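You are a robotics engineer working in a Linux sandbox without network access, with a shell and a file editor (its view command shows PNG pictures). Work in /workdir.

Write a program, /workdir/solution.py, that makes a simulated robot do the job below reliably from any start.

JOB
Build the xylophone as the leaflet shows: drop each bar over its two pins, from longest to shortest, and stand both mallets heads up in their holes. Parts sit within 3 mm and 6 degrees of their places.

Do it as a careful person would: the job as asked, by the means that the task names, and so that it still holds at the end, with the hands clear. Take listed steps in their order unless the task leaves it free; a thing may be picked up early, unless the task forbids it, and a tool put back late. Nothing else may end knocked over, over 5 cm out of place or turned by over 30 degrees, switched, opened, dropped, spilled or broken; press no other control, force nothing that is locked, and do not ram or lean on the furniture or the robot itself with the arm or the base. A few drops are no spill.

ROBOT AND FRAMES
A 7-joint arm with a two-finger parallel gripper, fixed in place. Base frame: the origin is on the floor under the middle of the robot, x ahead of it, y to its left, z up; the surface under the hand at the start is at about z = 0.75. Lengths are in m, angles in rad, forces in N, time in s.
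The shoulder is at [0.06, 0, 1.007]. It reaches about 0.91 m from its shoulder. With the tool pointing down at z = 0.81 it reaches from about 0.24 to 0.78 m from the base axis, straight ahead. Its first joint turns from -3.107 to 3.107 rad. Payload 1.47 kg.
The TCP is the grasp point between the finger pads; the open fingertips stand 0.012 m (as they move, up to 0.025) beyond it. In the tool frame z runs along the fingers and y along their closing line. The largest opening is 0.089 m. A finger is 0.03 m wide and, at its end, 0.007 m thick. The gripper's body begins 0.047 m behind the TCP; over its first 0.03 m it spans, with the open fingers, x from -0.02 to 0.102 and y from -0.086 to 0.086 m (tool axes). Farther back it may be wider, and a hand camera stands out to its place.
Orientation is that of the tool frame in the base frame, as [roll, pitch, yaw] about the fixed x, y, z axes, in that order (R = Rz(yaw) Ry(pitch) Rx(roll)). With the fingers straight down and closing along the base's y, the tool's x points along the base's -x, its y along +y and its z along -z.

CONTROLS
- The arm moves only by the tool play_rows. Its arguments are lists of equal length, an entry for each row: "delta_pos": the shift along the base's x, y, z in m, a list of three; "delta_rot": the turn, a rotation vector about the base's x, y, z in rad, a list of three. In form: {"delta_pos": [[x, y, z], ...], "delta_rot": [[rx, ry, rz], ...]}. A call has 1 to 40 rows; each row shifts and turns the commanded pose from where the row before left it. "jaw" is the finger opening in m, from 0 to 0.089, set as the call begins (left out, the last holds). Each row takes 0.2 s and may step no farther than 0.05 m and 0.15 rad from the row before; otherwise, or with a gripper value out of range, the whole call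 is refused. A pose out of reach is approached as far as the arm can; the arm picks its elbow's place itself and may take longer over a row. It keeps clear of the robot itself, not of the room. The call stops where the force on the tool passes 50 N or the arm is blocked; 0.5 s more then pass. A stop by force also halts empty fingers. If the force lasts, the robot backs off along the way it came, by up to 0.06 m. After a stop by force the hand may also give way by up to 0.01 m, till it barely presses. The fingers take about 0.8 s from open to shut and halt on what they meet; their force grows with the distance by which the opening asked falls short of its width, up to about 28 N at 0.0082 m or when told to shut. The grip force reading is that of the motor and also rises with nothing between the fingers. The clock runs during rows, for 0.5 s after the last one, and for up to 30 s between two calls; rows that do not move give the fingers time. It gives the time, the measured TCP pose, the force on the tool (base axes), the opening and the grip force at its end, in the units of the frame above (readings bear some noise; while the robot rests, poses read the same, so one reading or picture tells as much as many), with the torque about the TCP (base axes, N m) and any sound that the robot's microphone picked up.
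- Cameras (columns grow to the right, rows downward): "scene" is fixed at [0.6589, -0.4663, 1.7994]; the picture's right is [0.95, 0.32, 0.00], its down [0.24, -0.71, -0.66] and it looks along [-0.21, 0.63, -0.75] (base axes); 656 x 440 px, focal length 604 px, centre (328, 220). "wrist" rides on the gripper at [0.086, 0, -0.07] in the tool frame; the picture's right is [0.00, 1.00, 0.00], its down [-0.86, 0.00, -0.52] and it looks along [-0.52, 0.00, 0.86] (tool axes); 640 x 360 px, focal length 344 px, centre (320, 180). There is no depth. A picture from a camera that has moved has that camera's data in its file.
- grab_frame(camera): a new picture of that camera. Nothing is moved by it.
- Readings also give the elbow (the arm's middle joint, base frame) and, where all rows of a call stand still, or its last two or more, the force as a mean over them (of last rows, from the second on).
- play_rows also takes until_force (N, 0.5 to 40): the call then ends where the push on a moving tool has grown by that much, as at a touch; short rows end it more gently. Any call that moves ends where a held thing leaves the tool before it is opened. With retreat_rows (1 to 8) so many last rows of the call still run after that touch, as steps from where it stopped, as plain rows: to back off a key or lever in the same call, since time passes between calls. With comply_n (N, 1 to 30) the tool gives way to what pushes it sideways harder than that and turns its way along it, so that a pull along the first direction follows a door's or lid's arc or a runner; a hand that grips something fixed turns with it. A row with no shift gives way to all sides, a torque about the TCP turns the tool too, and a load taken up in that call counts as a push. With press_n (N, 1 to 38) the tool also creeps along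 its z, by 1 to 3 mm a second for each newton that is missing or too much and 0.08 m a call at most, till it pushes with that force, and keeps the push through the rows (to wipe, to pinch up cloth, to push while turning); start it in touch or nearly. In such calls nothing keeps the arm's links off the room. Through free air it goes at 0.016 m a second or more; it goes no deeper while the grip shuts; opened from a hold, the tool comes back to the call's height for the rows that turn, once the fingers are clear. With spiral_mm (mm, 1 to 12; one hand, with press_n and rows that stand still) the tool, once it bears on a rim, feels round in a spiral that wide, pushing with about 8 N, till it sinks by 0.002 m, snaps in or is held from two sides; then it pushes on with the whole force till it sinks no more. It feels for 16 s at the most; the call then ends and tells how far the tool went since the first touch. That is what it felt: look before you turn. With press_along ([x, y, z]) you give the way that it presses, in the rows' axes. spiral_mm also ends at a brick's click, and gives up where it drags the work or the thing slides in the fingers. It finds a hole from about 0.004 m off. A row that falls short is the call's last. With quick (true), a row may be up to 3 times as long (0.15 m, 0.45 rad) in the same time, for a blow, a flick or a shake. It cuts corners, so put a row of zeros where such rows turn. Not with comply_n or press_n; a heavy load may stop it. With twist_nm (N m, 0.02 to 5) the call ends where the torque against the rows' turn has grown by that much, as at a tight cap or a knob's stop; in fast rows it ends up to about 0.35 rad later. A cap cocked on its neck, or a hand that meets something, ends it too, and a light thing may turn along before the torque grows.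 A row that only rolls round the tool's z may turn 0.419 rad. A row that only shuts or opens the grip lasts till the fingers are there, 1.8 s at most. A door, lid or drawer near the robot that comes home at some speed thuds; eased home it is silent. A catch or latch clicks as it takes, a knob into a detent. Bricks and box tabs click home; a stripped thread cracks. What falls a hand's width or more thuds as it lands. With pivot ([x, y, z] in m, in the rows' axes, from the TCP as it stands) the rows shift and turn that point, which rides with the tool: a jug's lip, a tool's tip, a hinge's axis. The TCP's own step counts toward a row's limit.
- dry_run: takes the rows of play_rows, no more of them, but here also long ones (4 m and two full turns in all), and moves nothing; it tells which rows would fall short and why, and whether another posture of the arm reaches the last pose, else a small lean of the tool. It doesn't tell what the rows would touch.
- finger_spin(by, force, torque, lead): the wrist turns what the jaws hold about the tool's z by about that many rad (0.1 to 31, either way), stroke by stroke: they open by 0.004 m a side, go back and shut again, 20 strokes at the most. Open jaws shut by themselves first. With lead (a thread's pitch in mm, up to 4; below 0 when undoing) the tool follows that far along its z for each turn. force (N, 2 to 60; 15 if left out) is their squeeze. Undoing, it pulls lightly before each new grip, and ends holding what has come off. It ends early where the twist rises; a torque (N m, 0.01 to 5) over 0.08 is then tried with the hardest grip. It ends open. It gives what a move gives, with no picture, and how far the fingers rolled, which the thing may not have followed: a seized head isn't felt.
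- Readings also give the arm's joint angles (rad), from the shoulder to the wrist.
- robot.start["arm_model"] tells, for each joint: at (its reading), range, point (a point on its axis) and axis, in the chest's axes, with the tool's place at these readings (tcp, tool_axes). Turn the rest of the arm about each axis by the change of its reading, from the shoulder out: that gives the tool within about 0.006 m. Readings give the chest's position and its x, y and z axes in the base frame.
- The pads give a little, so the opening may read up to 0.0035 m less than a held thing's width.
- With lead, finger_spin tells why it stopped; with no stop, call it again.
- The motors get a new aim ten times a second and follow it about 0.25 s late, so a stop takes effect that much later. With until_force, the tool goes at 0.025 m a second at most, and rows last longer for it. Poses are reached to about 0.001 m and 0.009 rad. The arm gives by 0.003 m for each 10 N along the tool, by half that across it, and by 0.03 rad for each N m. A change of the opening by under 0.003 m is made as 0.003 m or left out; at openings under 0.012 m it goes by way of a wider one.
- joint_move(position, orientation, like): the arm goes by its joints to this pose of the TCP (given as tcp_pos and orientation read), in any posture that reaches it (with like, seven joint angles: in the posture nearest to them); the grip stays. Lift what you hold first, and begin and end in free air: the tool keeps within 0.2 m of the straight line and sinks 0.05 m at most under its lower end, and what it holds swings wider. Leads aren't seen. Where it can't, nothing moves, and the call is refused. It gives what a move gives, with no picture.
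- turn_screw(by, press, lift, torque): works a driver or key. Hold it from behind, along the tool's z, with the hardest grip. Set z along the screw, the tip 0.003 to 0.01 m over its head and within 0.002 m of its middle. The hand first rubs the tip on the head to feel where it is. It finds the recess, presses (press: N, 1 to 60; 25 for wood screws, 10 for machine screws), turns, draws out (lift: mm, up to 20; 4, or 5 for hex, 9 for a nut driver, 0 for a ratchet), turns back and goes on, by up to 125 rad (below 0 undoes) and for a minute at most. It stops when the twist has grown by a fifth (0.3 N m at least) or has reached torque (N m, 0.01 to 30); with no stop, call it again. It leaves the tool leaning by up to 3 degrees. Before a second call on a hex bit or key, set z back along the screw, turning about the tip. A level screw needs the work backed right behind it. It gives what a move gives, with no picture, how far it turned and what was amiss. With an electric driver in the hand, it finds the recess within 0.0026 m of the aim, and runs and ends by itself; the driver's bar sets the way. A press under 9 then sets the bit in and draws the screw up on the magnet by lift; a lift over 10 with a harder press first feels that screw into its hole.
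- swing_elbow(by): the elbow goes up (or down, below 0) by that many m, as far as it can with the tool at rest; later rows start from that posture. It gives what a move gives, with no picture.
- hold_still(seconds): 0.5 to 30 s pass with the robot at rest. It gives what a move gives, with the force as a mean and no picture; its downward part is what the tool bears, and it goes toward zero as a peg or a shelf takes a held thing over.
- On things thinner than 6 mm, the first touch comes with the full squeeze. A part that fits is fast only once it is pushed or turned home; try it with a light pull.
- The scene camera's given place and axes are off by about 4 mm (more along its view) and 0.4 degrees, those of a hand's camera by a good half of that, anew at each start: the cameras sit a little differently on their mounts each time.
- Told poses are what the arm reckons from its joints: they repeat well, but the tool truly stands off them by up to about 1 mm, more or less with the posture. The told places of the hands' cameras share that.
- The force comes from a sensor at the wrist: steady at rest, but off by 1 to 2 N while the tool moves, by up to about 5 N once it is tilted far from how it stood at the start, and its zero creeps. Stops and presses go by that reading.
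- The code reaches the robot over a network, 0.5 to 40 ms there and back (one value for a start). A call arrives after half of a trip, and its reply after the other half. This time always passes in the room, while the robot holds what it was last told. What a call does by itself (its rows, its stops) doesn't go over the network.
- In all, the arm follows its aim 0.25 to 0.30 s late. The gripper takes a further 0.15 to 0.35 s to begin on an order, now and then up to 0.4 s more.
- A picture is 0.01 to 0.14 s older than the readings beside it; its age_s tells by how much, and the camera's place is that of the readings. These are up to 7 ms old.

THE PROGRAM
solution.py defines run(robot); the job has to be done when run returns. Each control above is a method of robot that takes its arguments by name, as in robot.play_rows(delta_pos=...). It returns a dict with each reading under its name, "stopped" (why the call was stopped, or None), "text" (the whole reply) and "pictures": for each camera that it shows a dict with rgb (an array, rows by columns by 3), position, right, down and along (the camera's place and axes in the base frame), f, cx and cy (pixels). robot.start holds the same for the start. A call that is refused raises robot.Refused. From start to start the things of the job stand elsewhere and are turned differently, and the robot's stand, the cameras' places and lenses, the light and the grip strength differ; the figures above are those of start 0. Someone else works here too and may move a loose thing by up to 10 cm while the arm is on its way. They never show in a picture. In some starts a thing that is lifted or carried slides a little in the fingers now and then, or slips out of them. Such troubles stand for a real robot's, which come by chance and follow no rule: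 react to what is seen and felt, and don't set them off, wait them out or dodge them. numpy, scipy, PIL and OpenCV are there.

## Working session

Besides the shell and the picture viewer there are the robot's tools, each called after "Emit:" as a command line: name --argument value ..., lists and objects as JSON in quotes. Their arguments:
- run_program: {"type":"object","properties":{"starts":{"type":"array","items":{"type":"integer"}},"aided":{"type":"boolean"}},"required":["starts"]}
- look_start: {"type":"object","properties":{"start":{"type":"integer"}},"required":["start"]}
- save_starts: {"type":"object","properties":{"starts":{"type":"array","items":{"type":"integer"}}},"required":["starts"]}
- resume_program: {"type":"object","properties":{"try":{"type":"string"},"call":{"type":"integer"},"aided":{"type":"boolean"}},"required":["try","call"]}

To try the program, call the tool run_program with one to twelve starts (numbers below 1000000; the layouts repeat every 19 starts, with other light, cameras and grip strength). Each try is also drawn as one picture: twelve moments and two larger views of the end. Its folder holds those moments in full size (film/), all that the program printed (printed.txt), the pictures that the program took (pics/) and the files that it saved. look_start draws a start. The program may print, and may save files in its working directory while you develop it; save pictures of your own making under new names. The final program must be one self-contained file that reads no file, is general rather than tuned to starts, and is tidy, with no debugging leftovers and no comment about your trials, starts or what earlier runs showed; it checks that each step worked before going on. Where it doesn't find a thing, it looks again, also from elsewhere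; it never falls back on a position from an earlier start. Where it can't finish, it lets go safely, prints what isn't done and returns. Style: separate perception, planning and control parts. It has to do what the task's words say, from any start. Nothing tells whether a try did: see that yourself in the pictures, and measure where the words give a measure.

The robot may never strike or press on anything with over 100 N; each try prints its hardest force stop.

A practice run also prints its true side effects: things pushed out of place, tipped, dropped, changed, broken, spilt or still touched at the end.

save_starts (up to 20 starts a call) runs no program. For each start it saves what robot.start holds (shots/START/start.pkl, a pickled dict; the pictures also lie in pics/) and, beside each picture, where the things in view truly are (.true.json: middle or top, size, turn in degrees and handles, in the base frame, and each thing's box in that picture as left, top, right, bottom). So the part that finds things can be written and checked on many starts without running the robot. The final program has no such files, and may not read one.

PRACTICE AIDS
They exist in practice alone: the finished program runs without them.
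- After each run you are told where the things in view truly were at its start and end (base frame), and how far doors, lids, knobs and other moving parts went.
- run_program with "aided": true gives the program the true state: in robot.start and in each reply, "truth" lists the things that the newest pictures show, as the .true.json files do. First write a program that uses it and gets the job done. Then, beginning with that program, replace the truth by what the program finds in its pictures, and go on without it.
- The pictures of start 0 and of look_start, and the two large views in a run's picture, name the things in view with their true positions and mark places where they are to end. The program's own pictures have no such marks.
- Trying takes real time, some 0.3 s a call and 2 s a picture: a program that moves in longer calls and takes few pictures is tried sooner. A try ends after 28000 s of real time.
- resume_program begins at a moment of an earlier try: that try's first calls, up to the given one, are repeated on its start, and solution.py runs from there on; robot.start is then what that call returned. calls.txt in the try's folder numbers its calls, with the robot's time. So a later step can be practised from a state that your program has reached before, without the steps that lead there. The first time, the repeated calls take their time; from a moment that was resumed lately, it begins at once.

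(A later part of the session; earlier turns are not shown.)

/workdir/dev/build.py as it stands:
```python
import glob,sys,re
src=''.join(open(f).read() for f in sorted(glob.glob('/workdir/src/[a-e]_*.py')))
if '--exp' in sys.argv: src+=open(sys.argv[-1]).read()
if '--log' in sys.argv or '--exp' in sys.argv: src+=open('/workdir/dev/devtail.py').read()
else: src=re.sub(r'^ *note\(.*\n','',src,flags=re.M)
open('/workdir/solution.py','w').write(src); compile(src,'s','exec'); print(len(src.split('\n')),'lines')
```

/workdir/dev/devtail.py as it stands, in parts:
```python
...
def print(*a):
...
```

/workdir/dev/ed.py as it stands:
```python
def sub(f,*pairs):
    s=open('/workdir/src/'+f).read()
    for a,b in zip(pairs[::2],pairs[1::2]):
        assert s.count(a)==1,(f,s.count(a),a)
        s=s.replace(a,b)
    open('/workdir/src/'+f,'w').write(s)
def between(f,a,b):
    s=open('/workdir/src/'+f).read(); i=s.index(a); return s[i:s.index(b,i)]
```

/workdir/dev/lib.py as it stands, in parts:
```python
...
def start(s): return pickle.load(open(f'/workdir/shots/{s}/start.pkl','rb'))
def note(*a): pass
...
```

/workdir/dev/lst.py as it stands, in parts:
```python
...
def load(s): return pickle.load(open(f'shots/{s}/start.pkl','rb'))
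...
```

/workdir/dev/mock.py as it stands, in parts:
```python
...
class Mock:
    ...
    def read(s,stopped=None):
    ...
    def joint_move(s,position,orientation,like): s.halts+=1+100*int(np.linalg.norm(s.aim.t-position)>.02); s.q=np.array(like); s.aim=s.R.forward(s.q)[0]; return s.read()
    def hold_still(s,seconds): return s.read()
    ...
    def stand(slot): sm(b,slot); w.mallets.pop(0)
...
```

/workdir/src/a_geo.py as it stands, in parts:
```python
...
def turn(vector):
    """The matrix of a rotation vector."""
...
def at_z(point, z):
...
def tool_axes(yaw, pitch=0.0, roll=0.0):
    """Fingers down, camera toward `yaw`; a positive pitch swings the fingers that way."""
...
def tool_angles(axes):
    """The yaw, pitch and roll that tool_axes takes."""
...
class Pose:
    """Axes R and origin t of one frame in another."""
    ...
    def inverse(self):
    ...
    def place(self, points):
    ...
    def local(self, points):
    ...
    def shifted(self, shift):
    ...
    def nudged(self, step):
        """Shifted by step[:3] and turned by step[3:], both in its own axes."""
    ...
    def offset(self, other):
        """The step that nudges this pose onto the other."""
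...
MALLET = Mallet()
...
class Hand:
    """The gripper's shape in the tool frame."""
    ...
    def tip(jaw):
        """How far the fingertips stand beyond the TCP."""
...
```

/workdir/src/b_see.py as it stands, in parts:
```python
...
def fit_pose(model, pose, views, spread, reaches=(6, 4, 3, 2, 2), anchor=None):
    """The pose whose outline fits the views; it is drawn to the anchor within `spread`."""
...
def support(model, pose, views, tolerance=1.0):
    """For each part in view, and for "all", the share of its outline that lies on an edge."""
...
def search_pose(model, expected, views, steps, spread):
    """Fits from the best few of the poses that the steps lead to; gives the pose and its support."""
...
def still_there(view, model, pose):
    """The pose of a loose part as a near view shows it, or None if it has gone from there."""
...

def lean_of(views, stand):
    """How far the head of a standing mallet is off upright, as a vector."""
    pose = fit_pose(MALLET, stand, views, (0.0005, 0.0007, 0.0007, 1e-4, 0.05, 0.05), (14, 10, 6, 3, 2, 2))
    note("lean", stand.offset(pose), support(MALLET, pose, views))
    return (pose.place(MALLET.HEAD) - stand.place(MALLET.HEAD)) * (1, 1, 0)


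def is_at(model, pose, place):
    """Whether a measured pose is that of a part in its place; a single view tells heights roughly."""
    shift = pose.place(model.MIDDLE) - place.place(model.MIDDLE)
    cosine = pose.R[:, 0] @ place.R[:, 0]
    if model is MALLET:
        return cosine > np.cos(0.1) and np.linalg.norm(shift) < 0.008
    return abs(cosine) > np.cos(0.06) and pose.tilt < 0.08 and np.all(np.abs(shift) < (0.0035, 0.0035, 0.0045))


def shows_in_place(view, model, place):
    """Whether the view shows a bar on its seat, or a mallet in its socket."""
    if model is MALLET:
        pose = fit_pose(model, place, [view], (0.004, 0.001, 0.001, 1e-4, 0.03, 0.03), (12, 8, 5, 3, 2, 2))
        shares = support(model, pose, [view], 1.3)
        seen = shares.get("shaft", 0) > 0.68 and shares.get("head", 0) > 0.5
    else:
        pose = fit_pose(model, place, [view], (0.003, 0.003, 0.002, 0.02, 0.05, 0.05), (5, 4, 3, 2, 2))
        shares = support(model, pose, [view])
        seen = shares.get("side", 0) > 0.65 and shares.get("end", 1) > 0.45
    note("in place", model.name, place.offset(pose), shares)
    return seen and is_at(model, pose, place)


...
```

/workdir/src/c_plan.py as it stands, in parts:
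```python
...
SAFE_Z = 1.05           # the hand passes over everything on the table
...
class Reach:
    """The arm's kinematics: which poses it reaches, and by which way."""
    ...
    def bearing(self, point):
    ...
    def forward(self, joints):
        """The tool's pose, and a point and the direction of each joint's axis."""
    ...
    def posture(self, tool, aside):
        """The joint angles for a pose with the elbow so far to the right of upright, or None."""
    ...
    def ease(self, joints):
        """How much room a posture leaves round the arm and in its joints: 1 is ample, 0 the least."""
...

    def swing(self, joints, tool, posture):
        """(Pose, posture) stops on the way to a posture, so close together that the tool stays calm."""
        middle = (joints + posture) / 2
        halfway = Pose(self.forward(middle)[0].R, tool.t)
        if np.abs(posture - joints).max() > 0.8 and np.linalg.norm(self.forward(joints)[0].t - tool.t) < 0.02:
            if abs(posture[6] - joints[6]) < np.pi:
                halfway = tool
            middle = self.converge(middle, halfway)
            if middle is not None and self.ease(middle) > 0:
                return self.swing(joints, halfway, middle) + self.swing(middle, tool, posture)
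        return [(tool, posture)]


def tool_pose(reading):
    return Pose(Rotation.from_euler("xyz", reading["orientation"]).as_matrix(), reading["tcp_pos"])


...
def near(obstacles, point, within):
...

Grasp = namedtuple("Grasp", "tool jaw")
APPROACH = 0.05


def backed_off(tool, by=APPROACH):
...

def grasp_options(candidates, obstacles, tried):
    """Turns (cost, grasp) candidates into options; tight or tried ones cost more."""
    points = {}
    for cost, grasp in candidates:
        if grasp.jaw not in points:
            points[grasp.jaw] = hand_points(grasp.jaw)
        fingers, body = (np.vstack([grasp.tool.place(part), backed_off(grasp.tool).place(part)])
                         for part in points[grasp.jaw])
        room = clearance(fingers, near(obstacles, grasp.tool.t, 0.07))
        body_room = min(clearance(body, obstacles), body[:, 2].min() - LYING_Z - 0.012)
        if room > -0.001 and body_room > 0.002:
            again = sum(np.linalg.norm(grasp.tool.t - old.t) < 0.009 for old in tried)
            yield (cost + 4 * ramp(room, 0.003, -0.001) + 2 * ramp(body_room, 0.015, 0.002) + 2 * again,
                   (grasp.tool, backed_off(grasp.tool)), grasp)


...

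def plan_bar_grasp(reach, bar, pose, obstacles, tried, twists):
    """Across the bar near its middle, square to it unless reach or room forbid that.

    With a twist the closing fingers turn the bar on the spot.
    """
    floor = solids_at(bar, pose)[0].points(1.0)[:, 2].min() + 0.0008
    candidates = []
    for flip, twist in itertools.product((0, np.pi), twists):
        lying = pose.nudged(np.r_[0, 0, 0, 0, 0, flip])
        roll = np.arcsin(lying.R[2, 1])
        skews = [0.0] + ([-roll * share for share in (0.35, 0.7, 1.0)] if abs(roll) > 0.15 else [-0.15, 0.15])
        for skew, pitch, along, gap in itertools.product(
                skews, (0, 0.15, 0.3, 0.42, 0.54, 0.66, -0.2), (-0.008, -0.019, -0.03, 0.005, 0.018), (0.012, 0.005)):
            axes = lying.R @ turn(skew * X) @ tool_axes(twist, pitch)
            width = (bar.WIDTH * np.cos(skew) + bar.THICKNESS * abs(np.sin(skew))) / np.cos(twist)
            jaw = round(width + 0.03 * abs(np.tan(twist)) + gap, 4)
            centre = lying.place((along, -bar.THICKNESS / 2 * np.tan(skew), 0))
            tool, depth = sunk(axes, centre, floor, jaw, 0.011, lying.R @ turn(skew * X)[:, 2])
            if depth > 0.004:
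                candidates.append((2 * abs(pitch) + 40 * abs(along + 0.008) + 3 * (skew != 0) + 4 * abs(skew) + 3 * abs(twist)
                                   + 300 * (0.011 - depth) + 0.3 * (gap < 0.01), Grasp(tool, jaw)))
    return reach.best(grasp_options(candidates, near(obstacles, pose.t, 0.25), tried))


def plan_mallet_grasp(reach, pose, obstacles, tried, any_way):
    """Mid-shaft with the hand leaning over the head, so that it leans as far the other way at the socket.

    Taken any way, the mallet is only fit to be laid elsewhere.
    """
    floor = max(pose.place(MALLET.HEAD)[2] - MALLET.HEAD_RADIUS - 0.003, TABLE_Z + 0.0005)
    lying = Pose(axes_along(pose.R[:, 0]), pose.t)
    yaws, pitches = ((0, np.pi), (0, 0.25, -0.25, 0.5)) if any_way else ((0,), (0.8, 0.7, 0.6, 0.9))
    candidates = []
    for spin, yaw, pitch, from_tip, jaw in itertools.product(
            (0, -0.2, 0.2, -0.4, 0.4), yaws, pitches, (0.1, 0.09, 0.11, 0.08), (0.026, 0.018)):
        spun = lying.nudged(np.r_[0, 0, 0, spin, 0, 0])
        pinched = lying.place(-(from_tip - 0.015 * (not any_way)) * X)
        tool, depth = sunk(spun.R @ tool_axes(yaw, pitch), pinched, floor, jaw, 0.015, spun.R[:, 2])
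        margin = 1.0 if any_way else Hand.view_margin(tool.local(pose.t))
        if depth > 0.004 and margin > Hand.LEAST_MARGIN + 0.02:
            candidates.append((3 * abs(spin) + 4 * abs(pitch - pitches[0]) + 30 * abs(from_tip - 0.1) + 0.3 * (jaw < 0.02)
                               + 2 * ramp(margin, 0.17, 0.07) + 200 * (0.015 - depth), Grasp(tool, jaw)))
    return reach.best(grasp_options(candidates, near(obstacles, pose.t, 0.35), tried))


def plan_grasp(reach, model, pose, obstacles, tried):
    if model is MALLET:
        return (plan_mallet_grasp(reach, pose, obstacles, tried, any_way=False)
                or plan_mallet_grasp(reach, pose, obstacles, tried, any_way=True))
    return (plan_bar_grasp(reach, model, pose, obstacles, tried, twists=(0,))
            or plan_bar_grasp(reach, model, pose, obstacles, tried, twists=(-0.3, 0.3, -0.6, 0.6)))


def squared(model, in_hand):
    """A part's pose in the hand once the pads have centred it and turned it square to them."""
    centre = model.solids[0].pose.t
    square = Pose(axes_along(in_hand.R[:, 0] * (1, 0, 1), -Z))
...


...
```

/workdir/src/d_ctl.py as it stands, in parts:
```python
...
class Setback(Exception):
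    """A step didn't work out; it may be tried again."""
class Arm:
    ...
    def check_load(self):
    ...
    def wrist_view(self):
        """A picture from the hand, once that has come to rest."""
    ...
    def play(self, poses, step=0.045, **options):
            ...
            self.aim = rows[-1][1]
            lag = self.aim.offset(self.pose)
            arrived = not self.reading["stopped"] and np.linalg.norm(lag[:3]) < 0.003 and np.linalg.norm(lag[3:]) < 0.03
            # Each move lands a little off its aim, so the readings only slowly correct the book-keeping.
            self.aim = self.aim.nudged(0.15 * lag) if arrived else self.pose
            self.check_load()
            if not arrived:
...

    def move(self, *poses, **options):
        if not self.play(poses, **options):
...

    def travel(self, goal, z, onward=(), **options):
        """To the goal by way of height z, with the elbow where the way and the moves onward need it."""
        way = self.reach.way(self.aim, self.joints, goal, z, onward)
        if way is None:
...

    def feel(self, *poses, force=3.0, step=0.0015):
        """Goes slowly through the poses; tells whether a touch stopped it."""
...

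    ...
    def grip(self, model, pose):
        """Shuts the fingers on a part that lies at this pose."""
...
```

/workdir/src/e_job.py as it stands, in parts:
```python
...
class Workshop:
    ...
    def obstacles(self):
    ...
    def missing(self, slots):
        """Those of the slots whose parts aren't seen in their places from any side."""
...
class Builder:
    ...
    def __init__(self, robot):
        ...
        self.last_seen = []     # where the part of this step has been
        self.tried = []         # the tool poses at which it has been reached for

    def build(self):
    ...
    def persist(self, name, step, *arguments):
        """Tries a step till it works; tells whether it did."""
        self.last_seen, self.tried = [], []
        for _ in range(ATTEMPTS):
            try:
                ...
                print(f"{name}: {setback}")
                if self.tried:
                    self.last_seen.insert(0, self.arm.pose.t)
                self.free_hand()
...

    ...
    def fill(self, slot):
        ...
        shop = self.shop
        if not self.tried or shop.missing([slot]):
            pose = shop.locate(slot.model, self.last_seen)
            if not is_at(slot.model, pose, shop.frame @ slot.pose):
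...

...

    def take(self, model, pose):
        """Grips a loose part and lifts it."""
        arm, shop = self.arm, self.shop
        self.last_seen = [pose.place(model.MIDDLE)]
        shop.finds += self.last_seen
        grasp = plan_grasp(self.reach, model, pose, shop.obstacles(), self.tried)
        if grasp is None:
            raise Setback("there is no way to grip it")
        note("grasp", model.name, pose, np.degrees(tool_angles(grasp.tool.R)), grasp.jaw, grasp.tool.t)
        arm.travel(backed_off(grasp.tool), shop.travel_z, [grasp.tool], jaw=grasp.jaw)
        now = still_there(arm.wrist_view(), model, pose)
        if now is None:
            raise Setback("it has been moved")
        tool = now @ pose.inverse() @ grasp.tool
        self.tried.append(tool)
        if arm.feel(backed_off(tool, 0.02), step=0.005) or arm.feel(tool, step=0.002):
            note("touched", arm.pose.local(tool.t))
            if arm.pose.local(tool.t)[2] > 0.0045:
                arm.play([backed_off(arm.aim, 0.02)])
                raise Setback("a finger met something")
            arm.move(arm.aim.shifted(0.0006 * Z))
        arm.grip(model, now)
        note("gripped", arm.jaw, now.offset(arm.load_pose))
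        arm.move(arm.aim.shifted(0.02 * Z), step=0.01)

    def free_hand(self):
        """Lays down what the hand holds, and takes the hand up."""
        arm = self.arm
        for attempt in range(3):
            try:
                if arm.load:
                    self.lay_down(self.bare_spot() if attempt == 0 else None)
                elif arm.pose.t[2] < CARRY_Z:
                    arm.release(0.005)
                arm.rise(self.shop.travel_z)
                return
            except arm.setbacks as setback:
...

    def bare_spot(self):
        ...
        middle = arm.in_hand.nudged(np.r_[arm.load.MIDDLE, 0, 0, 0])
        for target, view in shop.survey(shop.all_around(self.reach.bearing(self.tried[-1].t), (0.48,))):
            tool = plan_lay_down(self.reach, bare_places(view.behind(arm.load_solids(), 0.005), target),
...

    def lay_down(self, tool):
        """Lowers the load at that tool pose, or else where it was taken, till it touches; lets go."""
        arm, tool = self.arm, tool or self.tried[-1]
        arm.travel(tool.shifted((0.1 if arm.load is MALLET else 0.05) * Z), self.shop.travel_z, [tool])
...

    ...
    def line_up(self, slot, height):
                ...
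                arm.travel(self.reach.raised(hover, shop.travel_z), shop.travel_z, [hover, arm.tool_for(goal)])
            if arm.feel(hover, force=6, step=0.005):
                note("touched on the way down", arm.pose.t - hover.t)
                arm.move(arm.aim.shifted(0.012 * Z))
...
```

```bash
cd /workdir; cat > dev/t_swing2.py <<'EOF'
exec(open('/workdir/dev/lib.py').read())
rows=[]
for d in sorted(glob.glob('/workdir/runs/01[134]*')):
    st,log=pickle.load(open(d+'/log.pkl','rb'))
    last=st; R=Reach(st)
    for i,(n,kw,r) in enumerate(log):
        if n=='joint_move':
            j0=np.array(last['joint angles']); like=np.array(kw['like']); tool=Pose(Rotation.from_euler('xyz',kw['orientation']).as_matrix(),kw['position'])
            if np.abs(j0-like).max()>.8:
                P=np.array([R.forward(j0+s*(like-j0))[0].t-tool.t for s in np.linspace(0,1,21)])
                rows.append((round(np.linalg.norm(P,axis=1).max(),3),round(P[:,2].min(),3),isinstance(r,dict),round(last['grip_width'],3),round(r['time_s']-last['time_s'],1) if isinstance(r,dict) else 0,os.path.basename(d),i+1))
        if isinstance(r,dict) and 'tcp_pos' in r: last=r
for r in sorted(rows): print(r)
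st=start(3); R=Reach(st)
for rad in (.42,.46,.5,.54,.58):
  for z in (1.05,):
    t=Pose(tool_axes(1.0),at_z(R.shoulder+rad*turn(1.0*Z)[:,0],z))
    a=R.posture(t,0)
    for aside in (.12,.16,.19,-.12):
        b=R.posture(t,aside)
        if b is None: print(rad,aside,None); continue
        P=np.array([R.forward(a+s*(b-a))[0].t-t.t for s in np.linspace(0,1,21)])
        print(rad,z,aside,np.round(a,2),np.round(b,2),round(np.linalg.norm(P,axis=1).max(),3),round(P[:,2].min(),3))
EOF
python3 dev/t_swing2.py | awk 'NR%2==0 || /False/ || /\[/' | cut -c1-170
```

```text
(0.009, -0.0, True, 0.089, 1.7, '011_start3', 879)
(0.01, -0.001, True, 0.089, 1.7, '011_start6', 461)
(0.01, -0.001, True, 0.089, 1.7, '011_start6', 653)
(0.01, -0.001, True, 0.089, 1.7, '013_start2', 242)
(0.01, -0.0, True, 0.01, 1.7, '013_start2', 303)
(0.01, -0.0, True, 0.089, 1.8, '011_start2', 360)
(0.011, -0.0, True, 0.089, 1.8, '011_start3', 814)
(0.012, -0.0, True, 0.089, 1.8, '011_start3', 675)
(0.014, -0.001, True, 0.089, 1.9, '011_start2', 479)
(0.015, 0.0, True, 0.089, 1.9, '011_start2', 613)
(0.019, -0.0, True, 0.088, 2.0, '013_start4', 153)
(0.019, -0.0, True, 0.089, 2.0, '011_start3', 704)
(0.025, -0.001, True, 0.088, 2.0, '013_start4', 327)
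(0.03, -0.001, True, 0.088, 2.0, '014_start13', 241)
(0.083, -0.08, True, 0.089, 2.6, '011_start3', 19)
(0.085, -0.083, True, 0.089, 4.1, '014_start12', 330)
(0.099, -0.098, True, 0.089, 2.7, '014_start3', 71)
(0.101, -0.101, False, 0.01, 0, '011_start3', 461)
(0.103, -0.101, True, 0.089, 2.4, '011_start3', 557)
(0.107, -0.105, True, 0.089, 2.5, '013_start3', 122)
(0.109, -0.108, True, 0.088, 3.1, '011_start3', 55)
(0.112, -0.112, True, 0.089, 3.2, '014_start3', 392)
(0.113, -0.112, False, 0.01, 0, '014_start4', 323)
(0.113, -0.112, True, 0.089, 3.1, '013_start3', 288)
(0.114, -0.114, False, 0.01, 0, '011_start3', 441)
(0.115, -0.114, True, 0.088, 3.5, '013_start3', 161)
(0.115, -0.114, True, 0.089, 3.2, '011_start3', 832)
(0.117, -0.116, False, 0.01, 0, '014_start3', 483)
(0.118, -0.117, False, 0.01, 0, '014_start3', 421)
(0.118, -0.117, False, 0.01, 0, '014_start3', 422)
(0.118, -0.117, False, 0.01, 0, '014_start3', 430)
(0.118, -0.117, False, 0.01, 0, '014_start3', 533)
(0.12, -0.118, False, 0.01, 0, '014_start3', 478)
(0.123, -0.122, False, 0.01, 0, '011_start3', 418)
(0.123, -0.121, False, 0.01, 0, '011_start3', 412)
(0.123, -0.121, True, 0.089, 3.4, '011_start2', 388)
(0.126, -0.124, False, 0.01, 0, '011_start3', 451)
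(0.127, -0.125, False, 0.028, 0, '011_start3', 211)
(0.128, -0.126, True, 0.089, 3.0, '013_start3', 405)
(0.128, -0.124, True, 0.089, 2.9, '013_start3', 188)
(0.13, -0.128, True, 0.089, 3.2, '011_start3', 820)
(0.131, -0.129, True, 0.089, 3.3, '011_start3', 681)
(0.132, -0.13, False, 0.01, 0, '011_start3', 436)
(0.134, -0.132, True, 0.089, 3.1, '014_start4', 303)
(0.135, -0.133, True, 0.089, 4.2, '011_start2', 728)
(0.135, -0.131, True, 0.089, 3.4, '011_start3', 379)
(0.137, -0.134, True, 0.089, 3.4, '013_start3', 217)
(0.138, -0.136, True, 0.089, 3.4, '011_start6', 499)
(0.139, -0.137, True, 0.089, 3.6, '011_start6', 755)
(0.139, -0.136, False, 0.01, 0, '011_start3', 471)
(0.139, -0.136, False, 0.028, 0, '013_start3', 203)
(0.14, -0.138, True, 0.089, 3.8, '011_start6', 691)
(0.14, -0.137, False, 0.028, 0, '014_start3', 155)
(0.14, -0.137, True, 0.089, 3.6, '011_start6', 627)
(0.14, -0.135, False, 0.01, 0, '011_start3', 494)
(0.14, -0.131, True, 0.089, 3.1, '014_start3', 60)
(0.141, -0.139, True, 0.089, 3.9, '011_start2', 591)
(0.141, -0.139, True, 0.089, 4.6, '011_start2', 658)
(0.141, -0.137, False, 0.028, 0, '011_start3', 157)
(0.141, -0.132, True, 0.089, 3.1, '014_start3', 170)
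(0.146, -0.142, False, 0.089, 0, '013_start3', 244)
(0.15, -0.145, False, 0.01, 0, '011_start3', 430)
(0.152, -0.147, False, 0.01, 0, '011_start3', 424)
(0.155, -0.153, True, 0.026, 3.1, '014_start12', 344)
(0.158, -0.151, True, 0.089, 3.2, '011_start2', 743)
(0.161, -0.156, True, 0.089, 3.6, '013_start3', 356)
(0.164, -0.156, False, 0.028, 0, '014_start3', 46)
(0.169, -0.159, True, 0.089, 3.0, '014_start3', 544)
0.42 1.05 0.12 [ 1.   -0.2   0.    2.02 -0.    1.33  0.  ] [-0.86  0.48  2.1   2.   -0.42  1.42  0.36] 0.114 -0.113
0.42 1.05 0.16 [ 1.   -0.2   0.    2.02 -0.    1.33  0.  ] [-0.68  0.65  2.04  1.98 -0.58  1.51  0.5 ] 0.134 -0.132
0.42 1.05 0.19 [ 1.   -0.2   0.    2.02 -0.    1.33  0.  ] [-0.55  0.82  2.03  1.96 -0.72  1.61  0.61] 0.154 -0.148
0.42 1.05 -0.12 [ 1.   -0.2   0.    2.02 -0.    1.33  0.  ] [ 2.86  0.48 -2.1   2.    0.42  1.42 -0.36] 0.114 -0.113
0.46 1.05 0.12 [ 1.   -0.07 -0.    1.88 -0.    1.33  0.  ] [-0.56  0.49  1.84  1.85 -0.47  1.44  0.38] 0.091 -0.09
0.46 1.05 0.16 [ 1.   -0.07 -0.    1.88 -0.    1.33  0.  ] [-0.44  0.69  1.87  1.83 -0.66  1.55  0.52] 0.121 -0.117
0.46 1.05 0.19 [ 1.   -0.07 -0.    1.88 -0.    1.33  0.  ] [-0.33  0.92  1.94  1.81 -0.85  1.71  0.66] 0.152 -0.142
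0.46 1.05 -0.12 [ 1.   -0.07 -0.    1.88 -0.    1.33  0.  ] [ 2.56  0.49 -1.84  1.85  0.47  1.44 -0.38] 0.092 -0.09
0.5 1.05 0.12 [ 1.    0.07  0.    1.72 -0.    1.35  0.  ] [-0.27  0.54  1.61  1.69 -0.54  1.49  0.4 ] 0.077 -0.075
0.5 1.05 0.16 [ 1.    0.07  0.    1.72 -0.    1.35  0.  ] [-0.21  0.8   1.76  1.66 -0.78  1.64  0.55] 0.118 -0.111
0.5 0.19 None
0.5 1.05 -0.12 [ 1.    0.07  0.    1.72 -0.    1.35  0.  ] [ 2.27  0.54 -1.61  1.69  0.54  1.49 -0.4 ] 0.077 -0.075
0.54 1.05 0.12 [ 1.    0.21  0.    1.54 -0.    1.39  0.  ] [-0.03  0.66  1.48  1.5  -0.65  1.57  0.42] 0.073 -0.069
0.54 1.05 0.16 [ 1.    0.21  0.    1.54 -0.    1.39  0.  ] [ 0.05  1.12  1.9   1.45 -1.13  1.92  0.65] 0.152 -0.128
0.54 0.19 None
0.54 1.05 -0.12 [ 1.    0.21  0.    1.54 -0.    1.39  0.  ] [ 2.03  0.66 -1.48  1.5   0.65  1.57 -0.42] 0.073 -0.069
0.58 1.05 0.12 [ 1.    0.37 -0.    1.32 -0.    1.45  0.  ] [ 0.17  0.9   1.55  1.26 -0.92  1.75  0.48] 0.09 -0.08
0.58 0.19 None
0.58 1.05 -0.12 [ 1.    0.37 -0.    1.32 -0.    1.45  0.  ] [ 1.83  0.9  -1.55  1.26  0.92  1.75 -0.48] 0.09 -0.08
```

```bash
cd /workdir; python3 - <<'EOF'
exec(open('/workdir/dev/ed.py').read())
sub('c_plan.py', between('c_plan.py','    def swing(self','def tool_pose'),
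'''    def swing(self, joints, tool, posture):
        """(Pose, posture) stops for a move by the joints, so that the tool keeps its height on the way."""
        stops = []
        for between in np.linspace(joints, posture, 2 + int(np.abs(posture - joints).max() / 0.8))[1:-1]:
            pose, points, axes = self.forward(between)
            lift = np.cross(axes, pose.t - points)[:, 2]
            between = between + lift * max(0.0, SAFE_Z - pose.t[2]) / (lift @ lift)
            stops.append((self.forward(between)[0], between))
        return stops + [(tool, posture)]


''',
'''Grasp = namedtuple("Grasp", "tool jaw")
APPROACH = 0.05
''','''Grasp = namedtuple("Grasp", "tool jaw depth")      # depth: how far the fingertips go down the part's sides
APPROACH, LEAST_DEPTH = 0.05, 0.004
''',
'''def grasp_options(candidates, obstacles, tried):
    """Turns (cost, grasp) candidates into options; tight or tried ones cost more."""
''','''def fingertips(tool):
    return tool.place(Hand.tip(0.0) * Z)


def grasp_options(candidates, obstacles, shunned):
    """Turns (cost, grasp) candidates into options; they cost more if tight, or within a shunned (point, radius)."""
''',
'''            again = sum(np.linalg.norm(grasp.tool.t - old.t) < 0.009 for old in tried)
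''','''            again = sum(np.linalg.norm((fingertips(grasp.tool) - point)[:2]) < radius for point, radius in shunned)
''',
'2 * again,','3 * again,',
'def plan_bar_grasp(reach, bar, pose, obstacles, tried, twists):','def plan_bar_grasp(reach, bar, pose, obstacles, shunned, twists):',
'''        roll = np.arcsin(lying.R[2, 1])
''','''        roll = np.arcsin(lying.R[2, 1])
        if abs(roll) < 0.07:        # less than a picture tells
            lying = lying.nudged(np.r_[0, 0, 0, -roll, 0, 0])
''',
'(-0.008, -0.019, -0.03, 0.005, 0.018), (0.012, 0.005)):','(-0.008, -0.019, -0.03, -0.045, 0.005, 0.018, 0.03),\n                (0.012, 0.005)):',
'''            if depth > 0.004:
                candidates.append((2 * abs(pitch)''','''            if depth > LEAST_DEPTH:
                candidates.append((2 * abs(pitch)''',
'0.3 * (gap < 0.01), Grasp(tool, jaw)))','0.3 * (gap < 0.01), Grasp(tool, jaw, depth)))',
'near(obstacles, pose.t, 0.25), tried))','near(obstacles, pose.t, 0.25), shunned))',
'def plan_mallet_grasp(reach, pose, obstacles, tried, any_way):','def plan_mallet_grasp(reach, pose, obstacles, shunned, any_way):',
'if depth > 0.004 and margin','if depth > LEAST_DEPTH and margin',
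'200 * (0.015 - depth), Grasp(tool, jaw)))','200 * (0.015 - depth), Grasp(tool, jaw, depth)))',
'near(obstacles, pose.t, 0.35), tried))','near(obstacles, pose.t, 0.35), shunned))',
between('c_plan.py','def plan_grasp(','def squared'),
'''def plan_grasp(reach, model, pose, obstacles, shunned):
    if model is MALLET:
        return (plan_mallet_grasp(reach, pose, obstacles, shunned, any_way=False)
                or plan_mallet_grasp(reach, pose, obstacles, shunned, any_way=True))
    return (plan_bar_grasp(reach, model, pose, obstacles, shunned, twists=(0,))
            or plan_bar_grasp(reach, model, pose, obstacles, shunned, twists=(-0.3, 0.3, -0.6, 0.6)))


''')
# ---- control ----
sub('d_ctl.py',
'''            lag = self.aim.offset(self.pose)
            arrived = not self.reading["stopped"] and np.linalg.norm(lag[:3]) < 0.003 and np.linalg.norm(lag[3:]) < 0.03
            # Each move lands a little off its aim, so the readings only slowly correct the book-keeping.
            self.aim = self.aim.nudged(0.15 * lag) if arrived else self.pose
''','''            arrived = not self.reading["stopped"] and self.settles()
            # Each move lands a little off its aim, so the readings only slowly correct the book-keeping.
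            self.aim = self.aim.nudged(0.15 * self.aim.offset(self.pose)) if arrived else self.pose
''',
'''    def move(self, *poses, **options):''','''    def settles(self):
        """Whether the tool is at its aim, or gets there in a moment."""
        def there():
            lag = self.aim.offset(self.pose)
            return np.linalg.norm(lag[:3]) < 0.003 and np.linalg.norm(lag[3:]) < 0.03

        if not there():
            self.reading = self.robot.hold_still(seconds=0.5)
        return there()

    def move(self, *poses, **options):''',
between('d_ctl.py','        way = self.reach.way(','    def feel('),
'''        barred = []
        while len(barred) < 4:
            way = self.reach.way(self.aim, self.joints, goal, z, onward, barred)
            if way is None:
                break
            self.move(*way.before, **options)
            if way.halt is None or self.swing(*way.halt):
                return self.move(*way.after, **options)
            barred.append(way.kind)
        raise Setback("the arm finds no way there")

    def swing(self, tool, posture):
        """Goes by the joints to a pose and posture; tells whether the robot found a way."""
        note("elbow", self.joints, posture)
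        for pose, joints in self.reach.swing(self.joints, tool, posture):
            try:
                self.reading = self.robot.joint_move(position=pose.t.tolist(), like=joints.tolist(),
                                                     orientation=Rotation.from_matrix(pose.R).as_euler("xyz").tolist())
            except self.robot.Refused:
                note("refused")
                return False
            self.aim = self.pose
            self.check_load()
        return True

''')
# ---- perception ----
sub('b_see.py',
between('b_see.py','def lean_of(','def is_at('),
'''def standing_mallet(views, stand):
    """The pose of a mallet that stands in its socket, leaning as far as that allows; and its support."""
    leans = (np.r_[0, 0, 0, 0, pitch, yaw] for pitch, yaw in itertools.product(np.arange(-0.06, 0.061, 0.015), repeat=2))
    pose, _ = search_pose(MALLET, stand, views, leans, (0.003, 0.001, 0.001, 1e-4, 0.03, 0.03))
    return pose, support(MALLET, pose, views, 1.3)


def lean_of(views, stand):
    """How far the head of a standing mallet is off upright, as a vector."""
    pose, shares = standing_mallet(views, stand)
    note("lean", stand.offset(pose), shares)
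    return (pose.place(MALLET.HEAD) - stand.place(MALLET.HEAD)) * (1, 1, 0)


''',
'''        pose = fit_pose(model, place, [view], (0.004, 0.001, 0.001, 1e-4, 0.03, 0.03), (12, 8, 5, 3, 2, 2))
        shares = support(model, pose, [view], 1.3)
''','''        pose, shares = standing_mallet([view], place)
''')
# ---- job ----
sub('e_job.py',
'''        self.tried = []         # the tool poses at which it has been reached for
''','''        self.shunned = []       # (point, radius) of the places where it has been reached for
        self.taken_at = None    # the tool pose at which it was last gripped
        self.brought = False    # whether it has been over its place
''',
'''        self.last_seen, self.tried = [], []
''','''        self.last_seen, self.shunned, self.taken_at, self.brought = [], [], None, False
''',
'''                if self.tried:
''','''                if self.taken_at:
''',
'''        if not self.tried or shop.missing([slot]):
''','''        if not self.brought or shop.missing([slot]):
            self.brought = False
''',
between('e_job.py','    def take(self','    def free_hand'),
'''    def take(self, model, pose):
        """Grips a loose part and lifts it."""
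        arm, shop = self.arm, self.shop
        self.last_seen = [pose.place(model.MIDDLE)]
        shop.finds += self.last_seen
        for _ in range(3):
            grasp = plan_grasp(self.reach, model, pose, shop.obstacles(), self.shunned)
            if grasp is None:
                raise Setback("there is no way to grip it")
            note("grasp", model.name, pose, np.degrees(tool_angles(grasp.tool.R)), grasp.jaw, grasp.tool.t, grasp.depth)
            arm.travel(backed_off(grasp.tool), shop.travel_z, [grasp.tool], jaw=grasp.jaw)
            now = still_there(arm.wrist_view(), model, pose)
            if now is None:
                raise Setback("it has been moved")
            if self.reach_down(now @ pose.inverse() @ grasp.tool, grasp.depth):
                self.taken_at = arm.aim
                arm.grip(model, now)
                note("gripped", arm.jaw, now.offset(arm.load_pose))
                return arm.move(arm.aim.shifted(0.02 * Z), step=0.01)
        raise Setback("the fingers meet something beside it")

    def reach_down(self, tool, depth):
        """Brings the open fingers down beside a part; tells whether they got deep enough to grip it."""
        arm = self.arm
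        self.shunned.append((fingertips(tool), 0.009))
        if not (arm.feel(backed_off(tool, 0.02), step=0.005) or arm.feel(tool, step=0.002)):
            return True
        note("touched", arm.pose.local(tool.t))
        if depth - arm.pose.local(tool.t)[2] > LEAST_DEPTH - 0.001:
            arm.move(arm.aim.shifted(0.0005 * Z))
            return True
        self.shunned.append((fingertips(tool), 0.035))
        arm.move(backed_off(tool))
        return False

''',
'self.reach.bearing(self.tried[-1].t)','self.reach.bearing(self.taken_at.t)',
'tool or self.tried[-1]','tool or self.taken_at',
'''            if arm.feel(hover, force=6, step=0.005):
''','''            self.brought = True
            if arm.feel(hover, force=6, step=0.005):
''')
EOF
cat > dev/t_swing.py <<'EOF'
exec(open('/workdir/dev/lib.py').read())
for d in sorted(glob.glob('/workdir/runs/014*')):
    st,log=pickle.load(open(d+'/log.pkl','rb'))
    last=st; R=Reach(st)
    for i,(n,kw,r) in enumerate(log):
        if n=='joint_move':
            j0=np.array(last['joint angles']); like=np.array(kw['like']); tool=Pose(Rotation.from_euler('xyz',kw['orientation']).as_matrix(),kw['position'])
            if np.abs(j0-like).max()>1.5:
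                sw=R.swing(j0,tool,like); qs=[j0]+[q for _,q in sw]
                dev=lambda a,b:min(R.forward(a+s*(b-a))[0].t[2]-tool.t[2] for s in np.linspace(0,1,9))
                print(os.path.basename(d),i+1,isinstance(r,dict),len(sw),'sink whole %.3f'%dev(j0,like),'parts',np.round([dev(a,b) for a,b in zip(qs,qs[1:])],3), 'ease',np.round([R.ease(q) for q in qs],1),'off',np.round([np.linalg.norm(p.t-tool.t) for p,_ in sw],2),'tilt',np.round([np.linalg.norm(p.offset(tool)[3:]) for p,_ in sw],2))
        if isinstance(r,dict) and 'tcp_pos' in r: last=r
EOF
python3 dev/t_swing.py | head -12; cat dev/mock.py
```

```text
014_start12 344 True 3 sink whole -0.152 parts [-0.015 -0.011 -0.   ] ease [1. 1. 1. 1.] off [0.1  0.05 0.  ] tilt [0.15 0.23 0.  ]
014_start3 21 True 3 sink whole -0.127 parts [-0.    -0.013 -0.008] ease [1. 1. 1. 1.] off [0.05 0.1  0.  ] tilt [0.23 0.17 0.  ]
014_start3 46 False 3 sink whole -0.155 parts [-0.014 -0.014 -0.   ] ease [1. 1. 1. 1.] off [0.12 0.04 0.  ] tilt [0.27 0.32 0.  ]
014_start3 60 True 3 sink whole -0.131 parts [-0.031 -0.041 -0.022] ease [1. 1. 1. 1.] off [0.09 0.05 0.  ] tilt [0.24 0.24 0.  ]
014_start3 71 True 3 sink whole -0.098 parts [ 0.001 -0.01  -0.007] ease [1. 1. 1. 1.] off [0.04 0.07 0.  ] tilt [0.16 0.05 0.  ]
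014_start3 155 False 3 sink whole -0.136 parts [-0.015 -0.01  -0.   ] ease [1. 1. 1. 1.] off [0.1  0.04 0.  ] tilt [0.19 0.26 0.  ]
014_start3 170 True 3 sink whole -0.132 parts [-0.031 -0.04  -0.021] ease [1. 1. 1. 1.] off [0.09 0.05 0.  ] tilt [0.23 0.24 0.  ]
014_start3 182 True 3 sink whole -0.108 parts [-0.001 -0.01  -0.01 ] ease [1. 1. 1. 1.] off [0.04 0.08 0.  ] tilt [0.19 0.09 0.  ]
014_start3 360 True 3 sink whole -0.130 parts [-0.015 -0.009 -0.   ] ease [1. 1. 1. 1.] off [0.09 0.04 0.  ] tilt [0.17 0.25 0.  ]
014_start3 392 True 3 sink whole -0.111 parts [-0.001 -0.009 -0.012] ease [1. 1. 1. 1.] off [0.04 0.08 0.  ] tilt [0.2  0.11 0.  ]
014_start3 421 False 3 sink whole -0.116 parts [-0.014 -0.009 -0.   ] ease [1. 1. 1. 1.] off [0.08 0.04 0.  ] tilt [0.13 0.22 0.  ]
014_start3 422 False 3 sink whole -0.116 parts [-0.014 -0.009 -0.   ] ease [1. 1. 1. 1.] off [0.08 0.04 0.  ] tilt [0.13 0.22 0.  ]
# kinematic mock of the whole job on random layouts; perception replaced by truth
exec(open('/workdir/dev/lib.py').read())
import io, contextlib
ST=start(0)
def seg_dist(P,a,b):
    t=np.clip((P-a)@(b-a)/((b-a)@(b-a)),0,1); return np.linalg.norm(P-(a+t[:,None]*(b-a)),axis=1)
class World:
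    def __init__(s,seed):
        g=np.random.default_rng(seed); s.g=g; sh=np.array([.06,0,0])
        while True:
            b=np.radians(g.choice([g.uniform(38,64),g.uniform(38,64),g.uniform(-5,5),g.uniform(85,92)])); r=g.uniform(.38,.62); yaw=g.uniform(-np.pi,np.pi)
            n=turn(np.round(b/(np.pi/4))*np.pi/4*Z)[:,0]
            s.frame=Pose(turn(yaw*Z),at_z(sh+r*turn(b*Z)[:,0],TABLE_Z))
            if min((s.frame.place(p)-sh)@n for p in [(.2,.055,0),(.2,-.055,0),(-.2,.07,0),(-.2,-.07,0)])>.225 and max(np.linalg.norm((s.frame.place(p)-sh)[:2]) for p in [(-.16,0,0),(.12,0,0)])<.7 and np.linalg.norm((s.frame.place((.175,0,0))-sh)[:2])<.73: break
        t=np.cross(Z,n); s.bars={}; s.mallets=[]; depth=(s.frame.t-sh)@n
        for side,cols in ((1,(4,0,6,2)),(-1,(5,1,7,3))):
            off=g.uniform(.31,.38); d=np.clip(depth+g.uniform(-.06,.04),.4,.6)
            lat=(s.frame.t-sh)@t+side*off
            c=sh+n*d+t*lat; B=Pose(turn((heading(t)+g.uniform(-.25,.25)*(g.random()<.5))*Z),c)
            for k,ci in enumerate(cols):
                p=B@Pose(turn(np.pi/2*Z),(side*(k-1.5)*.053,0,.777))
                if k==3 and g.random()<.3: p=Pose(turn(g.uniform(-1,1)*Z)@p.R,at_z(p.t+B.R@(side*g.uniform(.03,.08),g.uniform(-.05,.08),0),.77))
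                if np.linalg.norm((p.t-sh)[:2])>.79: p=p.shifted(-unit((p.t-sh)*(1,1,0))*(np.linalg.norm((p.t-sh)[:2])-.79))
                s.bars[BARS[ci]]=p
            s.mallets.append((B@Pose(turn(np.pi*(g.random()<.2)*Z),(0,.122,.774))).nudged(np.r_[.085,0,0,0,0,0]))
        far=max((s.frame.place(p)-sh)@n for p in [(.2,.055,0),(.2,-.055,0),(-.2,.07,0),(-.2,-.07,0)])
        s.leaf=Box((0,-.19,.75),(.1,.19,1.015),Pose(axes_along(n),sh+n*max(far+.12,depth+.28)+t*((s.frame.t-sh)@t+g.uniform(-.1,.1))))
        s.info=f'seed {seed} r{r:.2f} b{np.degrees(b):.0f} t{np.degrees(wrap(yaw-b)):.0f}'
class Mock:
    class Refused(Exception): pass
    def __init__(s,w):
        s.w=w; s.R=Reach(ST); s.q=np.array(ST['joint angles']); s.jaw=.089; s.start=ST; s.n=0; s.halts=0; s.rows=0; s.worst={}; s.ctx=''; s.aim=s.R.forward(s.q)[0]; s.hp={}
    def read(s,stopped=None):
        p=s.R.forward(s.q)[0]; s.n+=1
        return dict(tcp_pos=p.t.tolist(),orientation=Rotation.from_matrix(p.R).as_euler('xyz').tolist(),grip_width=s.jaw,stopped=stopped,contact_force=[0,0,0],text='',**{'joint angles':s.q.tolist()})
    def mark(s,k,v):
        if v<s.worst.get(k,(9,))[0]: s.worst[k]=(round(float(v),3),s.n,s.where())
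    def where(s):
        f=sys._getframe(); names=[]
        while f:
            if f.f_code.co_filename=='sol' and f.f_code.co_name not in('play','move','persist','build','run','fill','<genexpr>','<listcomp>'): names.append(f.f_code.co_name)
            f=f.f_back
        return '<'.join(names[:5])+' '+str(len(s.b.shop.filled))
    def check(s):
        p,pts,ax=s.R.forward(s.q); j=round(s.jaw,2)
        if j not in s.hp: s.hp[j]=np.vstack([np.vstack([b.points(.03) for b in Hand.fingers(j)[::2]]),np.vstack([b.points(.05) for b in Hand.BODY])])
        H=p.place(s.hp[j]); arm=s.b.arm; shop=s.b.shop
        L=np.vstack([b.at(p@arm.in_hand).points(.04) for b in arm.load.solids]) if arm.load else np.zeros((0,3))
        A=np.vstack([H,L,np.linspace(pts[5],pts[6],3)])
        s.mark('self',min(seg_dist(A,at_z(pts[0],.7),pts[0]+.02*Z).min()-.065,seg_dist(A,pts[1],pts[2]).min()-.06))
        s.mark('mast',min(np.linalg.norm(np.vstack([np.linspace(pts[1],pts[3],12),np.linspace(pts[3],pts[5],12)])[:,:2]-s.R.MAST,axis=1).min()-.075,np.linalg.norm(A[:,:2]-s.R.MAST,axis=1).min()-.03))
        s.mark('limit',min((s.q-s.R.range[:,0]).min(),(s.R.range[:,1]-s.q).min()))
        s.mark('leaf',min(s.w.leaf.distance(A).min(),s.w.leaf.distance(np.linspace(pts[3],pts[5],6)).min()-.05))
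        links=np.vstack([np.linspace(pts[3],pts[5],8),np.linspace(pts[5],pts[6],3)])
        s.mark('linkz',links[:,2].min()-.05-.815)
        if shop.frame is not None:
            ms=[b for sl in shop.filled if sl.model is MALLET for b in solids_at(MALLET,shop.frame@sl.pose)]
            if ms:
                if 'right_mallets' not in s.where() or p.t[2]>.98: s.mark('mallet',min(clearance(A,ms),clearance(links,ms)-.05))
        if not s.slow and 'lay_bar' not in s.where()[:8]: s.mark('frame',clearance(A,FRB(s.w)))
    def play_rows(s,delta_pos,delta_rot,jaw=None,until_force=None):
        if jaw is not None: s.jaw=max(jaw,s.w.width if s.w.width and jaw==0 else 0)
        s.slow=until_force is not None
        for d,w in zip(np.array(delta_pos,float),np.array(delta_rot,float)):
            assert np.linalg.norm(d)<=.05 and np.linalg.norm(w)<=.15
            s.rows+=1; q0=s.q
            for k in range(2):
                s.aim=Pose(turn(w/2)@s.aim.R,s.aim.t+d/2)
                for _ in range(12):
                    pose,pts,ax=s.R.forward(s.q); e=np.r_[s.aim.t-pose.t,turn_vector(s.aim.R@pose.R.T)]
                    if np.linalg.norm(e)<1e-4: break
                    W=np.ones(7)
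                    for it in range(3):
                        J=np.c_[np.cross(ax,pose.t-pts),ax].T*W; dq=W*(J.T@np.linalg.solve(J@J.T+1e-5*np.eye(6),e)); dq/=max(1,abs(dq).max()/.3)
                        out=(s.q+dq<s.R.range[:,0])|(s.q+dq>s.R.range[:,1])
                        if not out.any(): break
                        W[out]=0
                    s.q=np.clip(s.q+dq,*s.R.range.T)
            s.mark('speed',1-abs(s.q-q0).max())
            if np.linalg.norm(e)>.004:
                s.mark('short',-np.linalg.norm(e)); s.aim=s.R.forward(s.q)[0]; return s.read('short')
            if np.linalg.norm(d)>.004 or np.linalg.norm(w)>.01: s.check()
        return s.read()
    def joint_move(s,position,orientation,like): s.halts+=1+100*int(np.linalg.norm(s.aim.t-position)>.02); s.q=np.array(like); s.aim=s.R.forward(s.q)[0]; return s.read()
    def hold_still(s,seconds): return s.read()
def FRB(w):
    if not hasattr(w,'frb'): w.frb=[Box((-.197,-.085,0),(.14,.085,.065),w.frame),FRAME.screens[0].at(w.frame)]
    return w.frb
def simulate(seed,verbose=False,stress=False):
    t0=time.process_time(); w=World(seed); w.width=0; m=Mock(w); G=globals()
    class V:
        def behind(s,*a): return s
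    Arm.scene_view=lambda s:V(); Arm.wrist_view=lambda s:V()
    Workshop.frame_in=lambda s,*a:w.frame; Workshop.track_frame=lambda s,*a:True; Workshop.sits=lambda s,sl,v:sl in s.filled or sys._getframe(1).f_code.co_name in('lay_bar','stand_mallet')
    G['calibrate_mount']=lambda f,views:(f,Pose(),[1]*len(views))
    def where(model): return w.mallets[0] if model is MALLET else w.bars[model]
    G['mallet_guesses']=lambda *a:[w.mallets[0]]; G['bar_guesses']=lambda v,bar,*a:[w.bars[bar]]
    G['leads']=lambda v,model,c:[where(model).place(model.MIDDLE)]
    G['mallet_from_two_views']=lambda *a:w.mallets[0]
    G['bars_from_two_views']=lambda v,c,bars:{b:w.bars[b] for b in bars if np.linalg.norm(w.bars[b].t-c)<.15}
    def st(v,model,pose): w.width=model.GRIP_WIDTH; return pose
    G['still_there']=st; G['held_part']=lambda v,model,e,t:e; G['with_tip_at_height']=lambda mal,*a:mal; G['socket_centre']=lambda v,e:e
    leans=[.006*turn(w.g.uniform(0,6.3)*Z)[:,0],0*X]
    G['lean_of']=lambda *a:leans.pop() if leans else 0*X
    G['bare_places']=lambda v,c0:[Pose(turn(a*Z),at_z(c,TABLE_Z)) for a in (0,1.5) for c in (c0,c0+.1*X,c0-.1*X) if np.linalg.norm(c-w.frame.t)>.25]
    def feel(s,*poses,force=3.,step=.0015):
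        if sys._getframe(1).f_code.co_name=='touch_block' and step<.002: s.play([s.aim.shifted(-.009*Z)],.005,until_force=1); return True
        return not s.play(poses,max(step,.0041),until_force=force)
    Arm.feel=feel
    b=m.b=Builder(m)
    sm=Builder.stand_mallet
    def lay(tool):
        Builder.lay_down(b,tool); p=(tool or b.tried[-1])@b.arm.in_hand
        if w.width==.01: w.mallets[0]=p
        else: w.bars[BARS[len(b.shop.filled)]]=p
    b.lay_down=lay
    def stand(slot): sm(b,slot); w.mallets.pop(0)
    b.stand_mallet=stand
    w.mallets.sort(key=lambda p:-w.frame.local(p.place(MALLET.MIDDLE))[0])
    buf=io.StringIO()
    with contextlib.redirect_stdout(buf): b.build(); b.free_hand()
    msgs=[l for l in buf.getvalue().split('\n') if l and not l.endswith('done')]
    lim=dict(self=.025,mast=.005,limit=.01,leaf=.02,linkz=.01,mallet=.008,frame=-.006,speed=.3,short=0)
    bad={k:v for k,v in m.worst.items() if v[0]<lim[k] or verbose}
    return f"{w.info} filled {len(b.shop.filled)} calls {m.n} rows {m.rows} halts {m.halts} cpu {time.process_time()-t0:.0f}"+''.join(f'\n     {k} {v}' for k,v in bad.items())+''.join('\n     > '+x for x in list(dict.fromkeys(msgs))[:4])
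if __name__=='__main__':
    import multiprocessing as mp
    a,b=int(sys.argv[1]),int(sys.argv[2])
    with mp.Pool(os.cpu_count()) as p:
        for r in p.imap(simulate,range(a,b) if len(sys.argv)==3 else map(int,sys.argv[1:])):
            if '\n' in r or b-a<9 or len(sys.argv)>3: print(r,flush=True)
```

```bash
cd /workdir; sed -i 's/b.tried\[-1\]/b.taken_at/' dev/mock.py; sed -i 's/s.halts+=1+100\*int(np.linalg.norm(s.aim.t-position)>.02); s.q=np.array(like); s.aim=s.R.forward(s.q)\[0\]; return s.read()/s.halts+=1; s.q=np.array(like); s.aim=s.R.forward(s.q)[0]; s.slow=False; s.check(); return s.read()/' dev/mock.py; OMP_NUM_THREADS=1 timeout 300 python3 dev/mock.py 0 6; python3 dev/build.py --log
```

```text
seed 0 r0.45 b39 t-67 filled 10 calls 172 rows 1203 halts 3 cpu 10
seed 1 r0.48 b51 t67 filled 10 calls 171 rows 1147 halts 3 cpu 9
seed 2 r0.47 b92 t156 filled 10 calls 202 rows 1332 halts 22 cpu 11
seed 3 r0.48 b40 t-48 filled 10 calls 173 rows 1227 halts 3 cpu 10
seed 4 r0.47 b51 t57 filled 10 calls 168 rows 1166 halts 0 cpu 9
seed 5 r0.47 b87 t-120 filled 10 calls 199 rows 1322 halts 21 cpu 14
1995 lines
```

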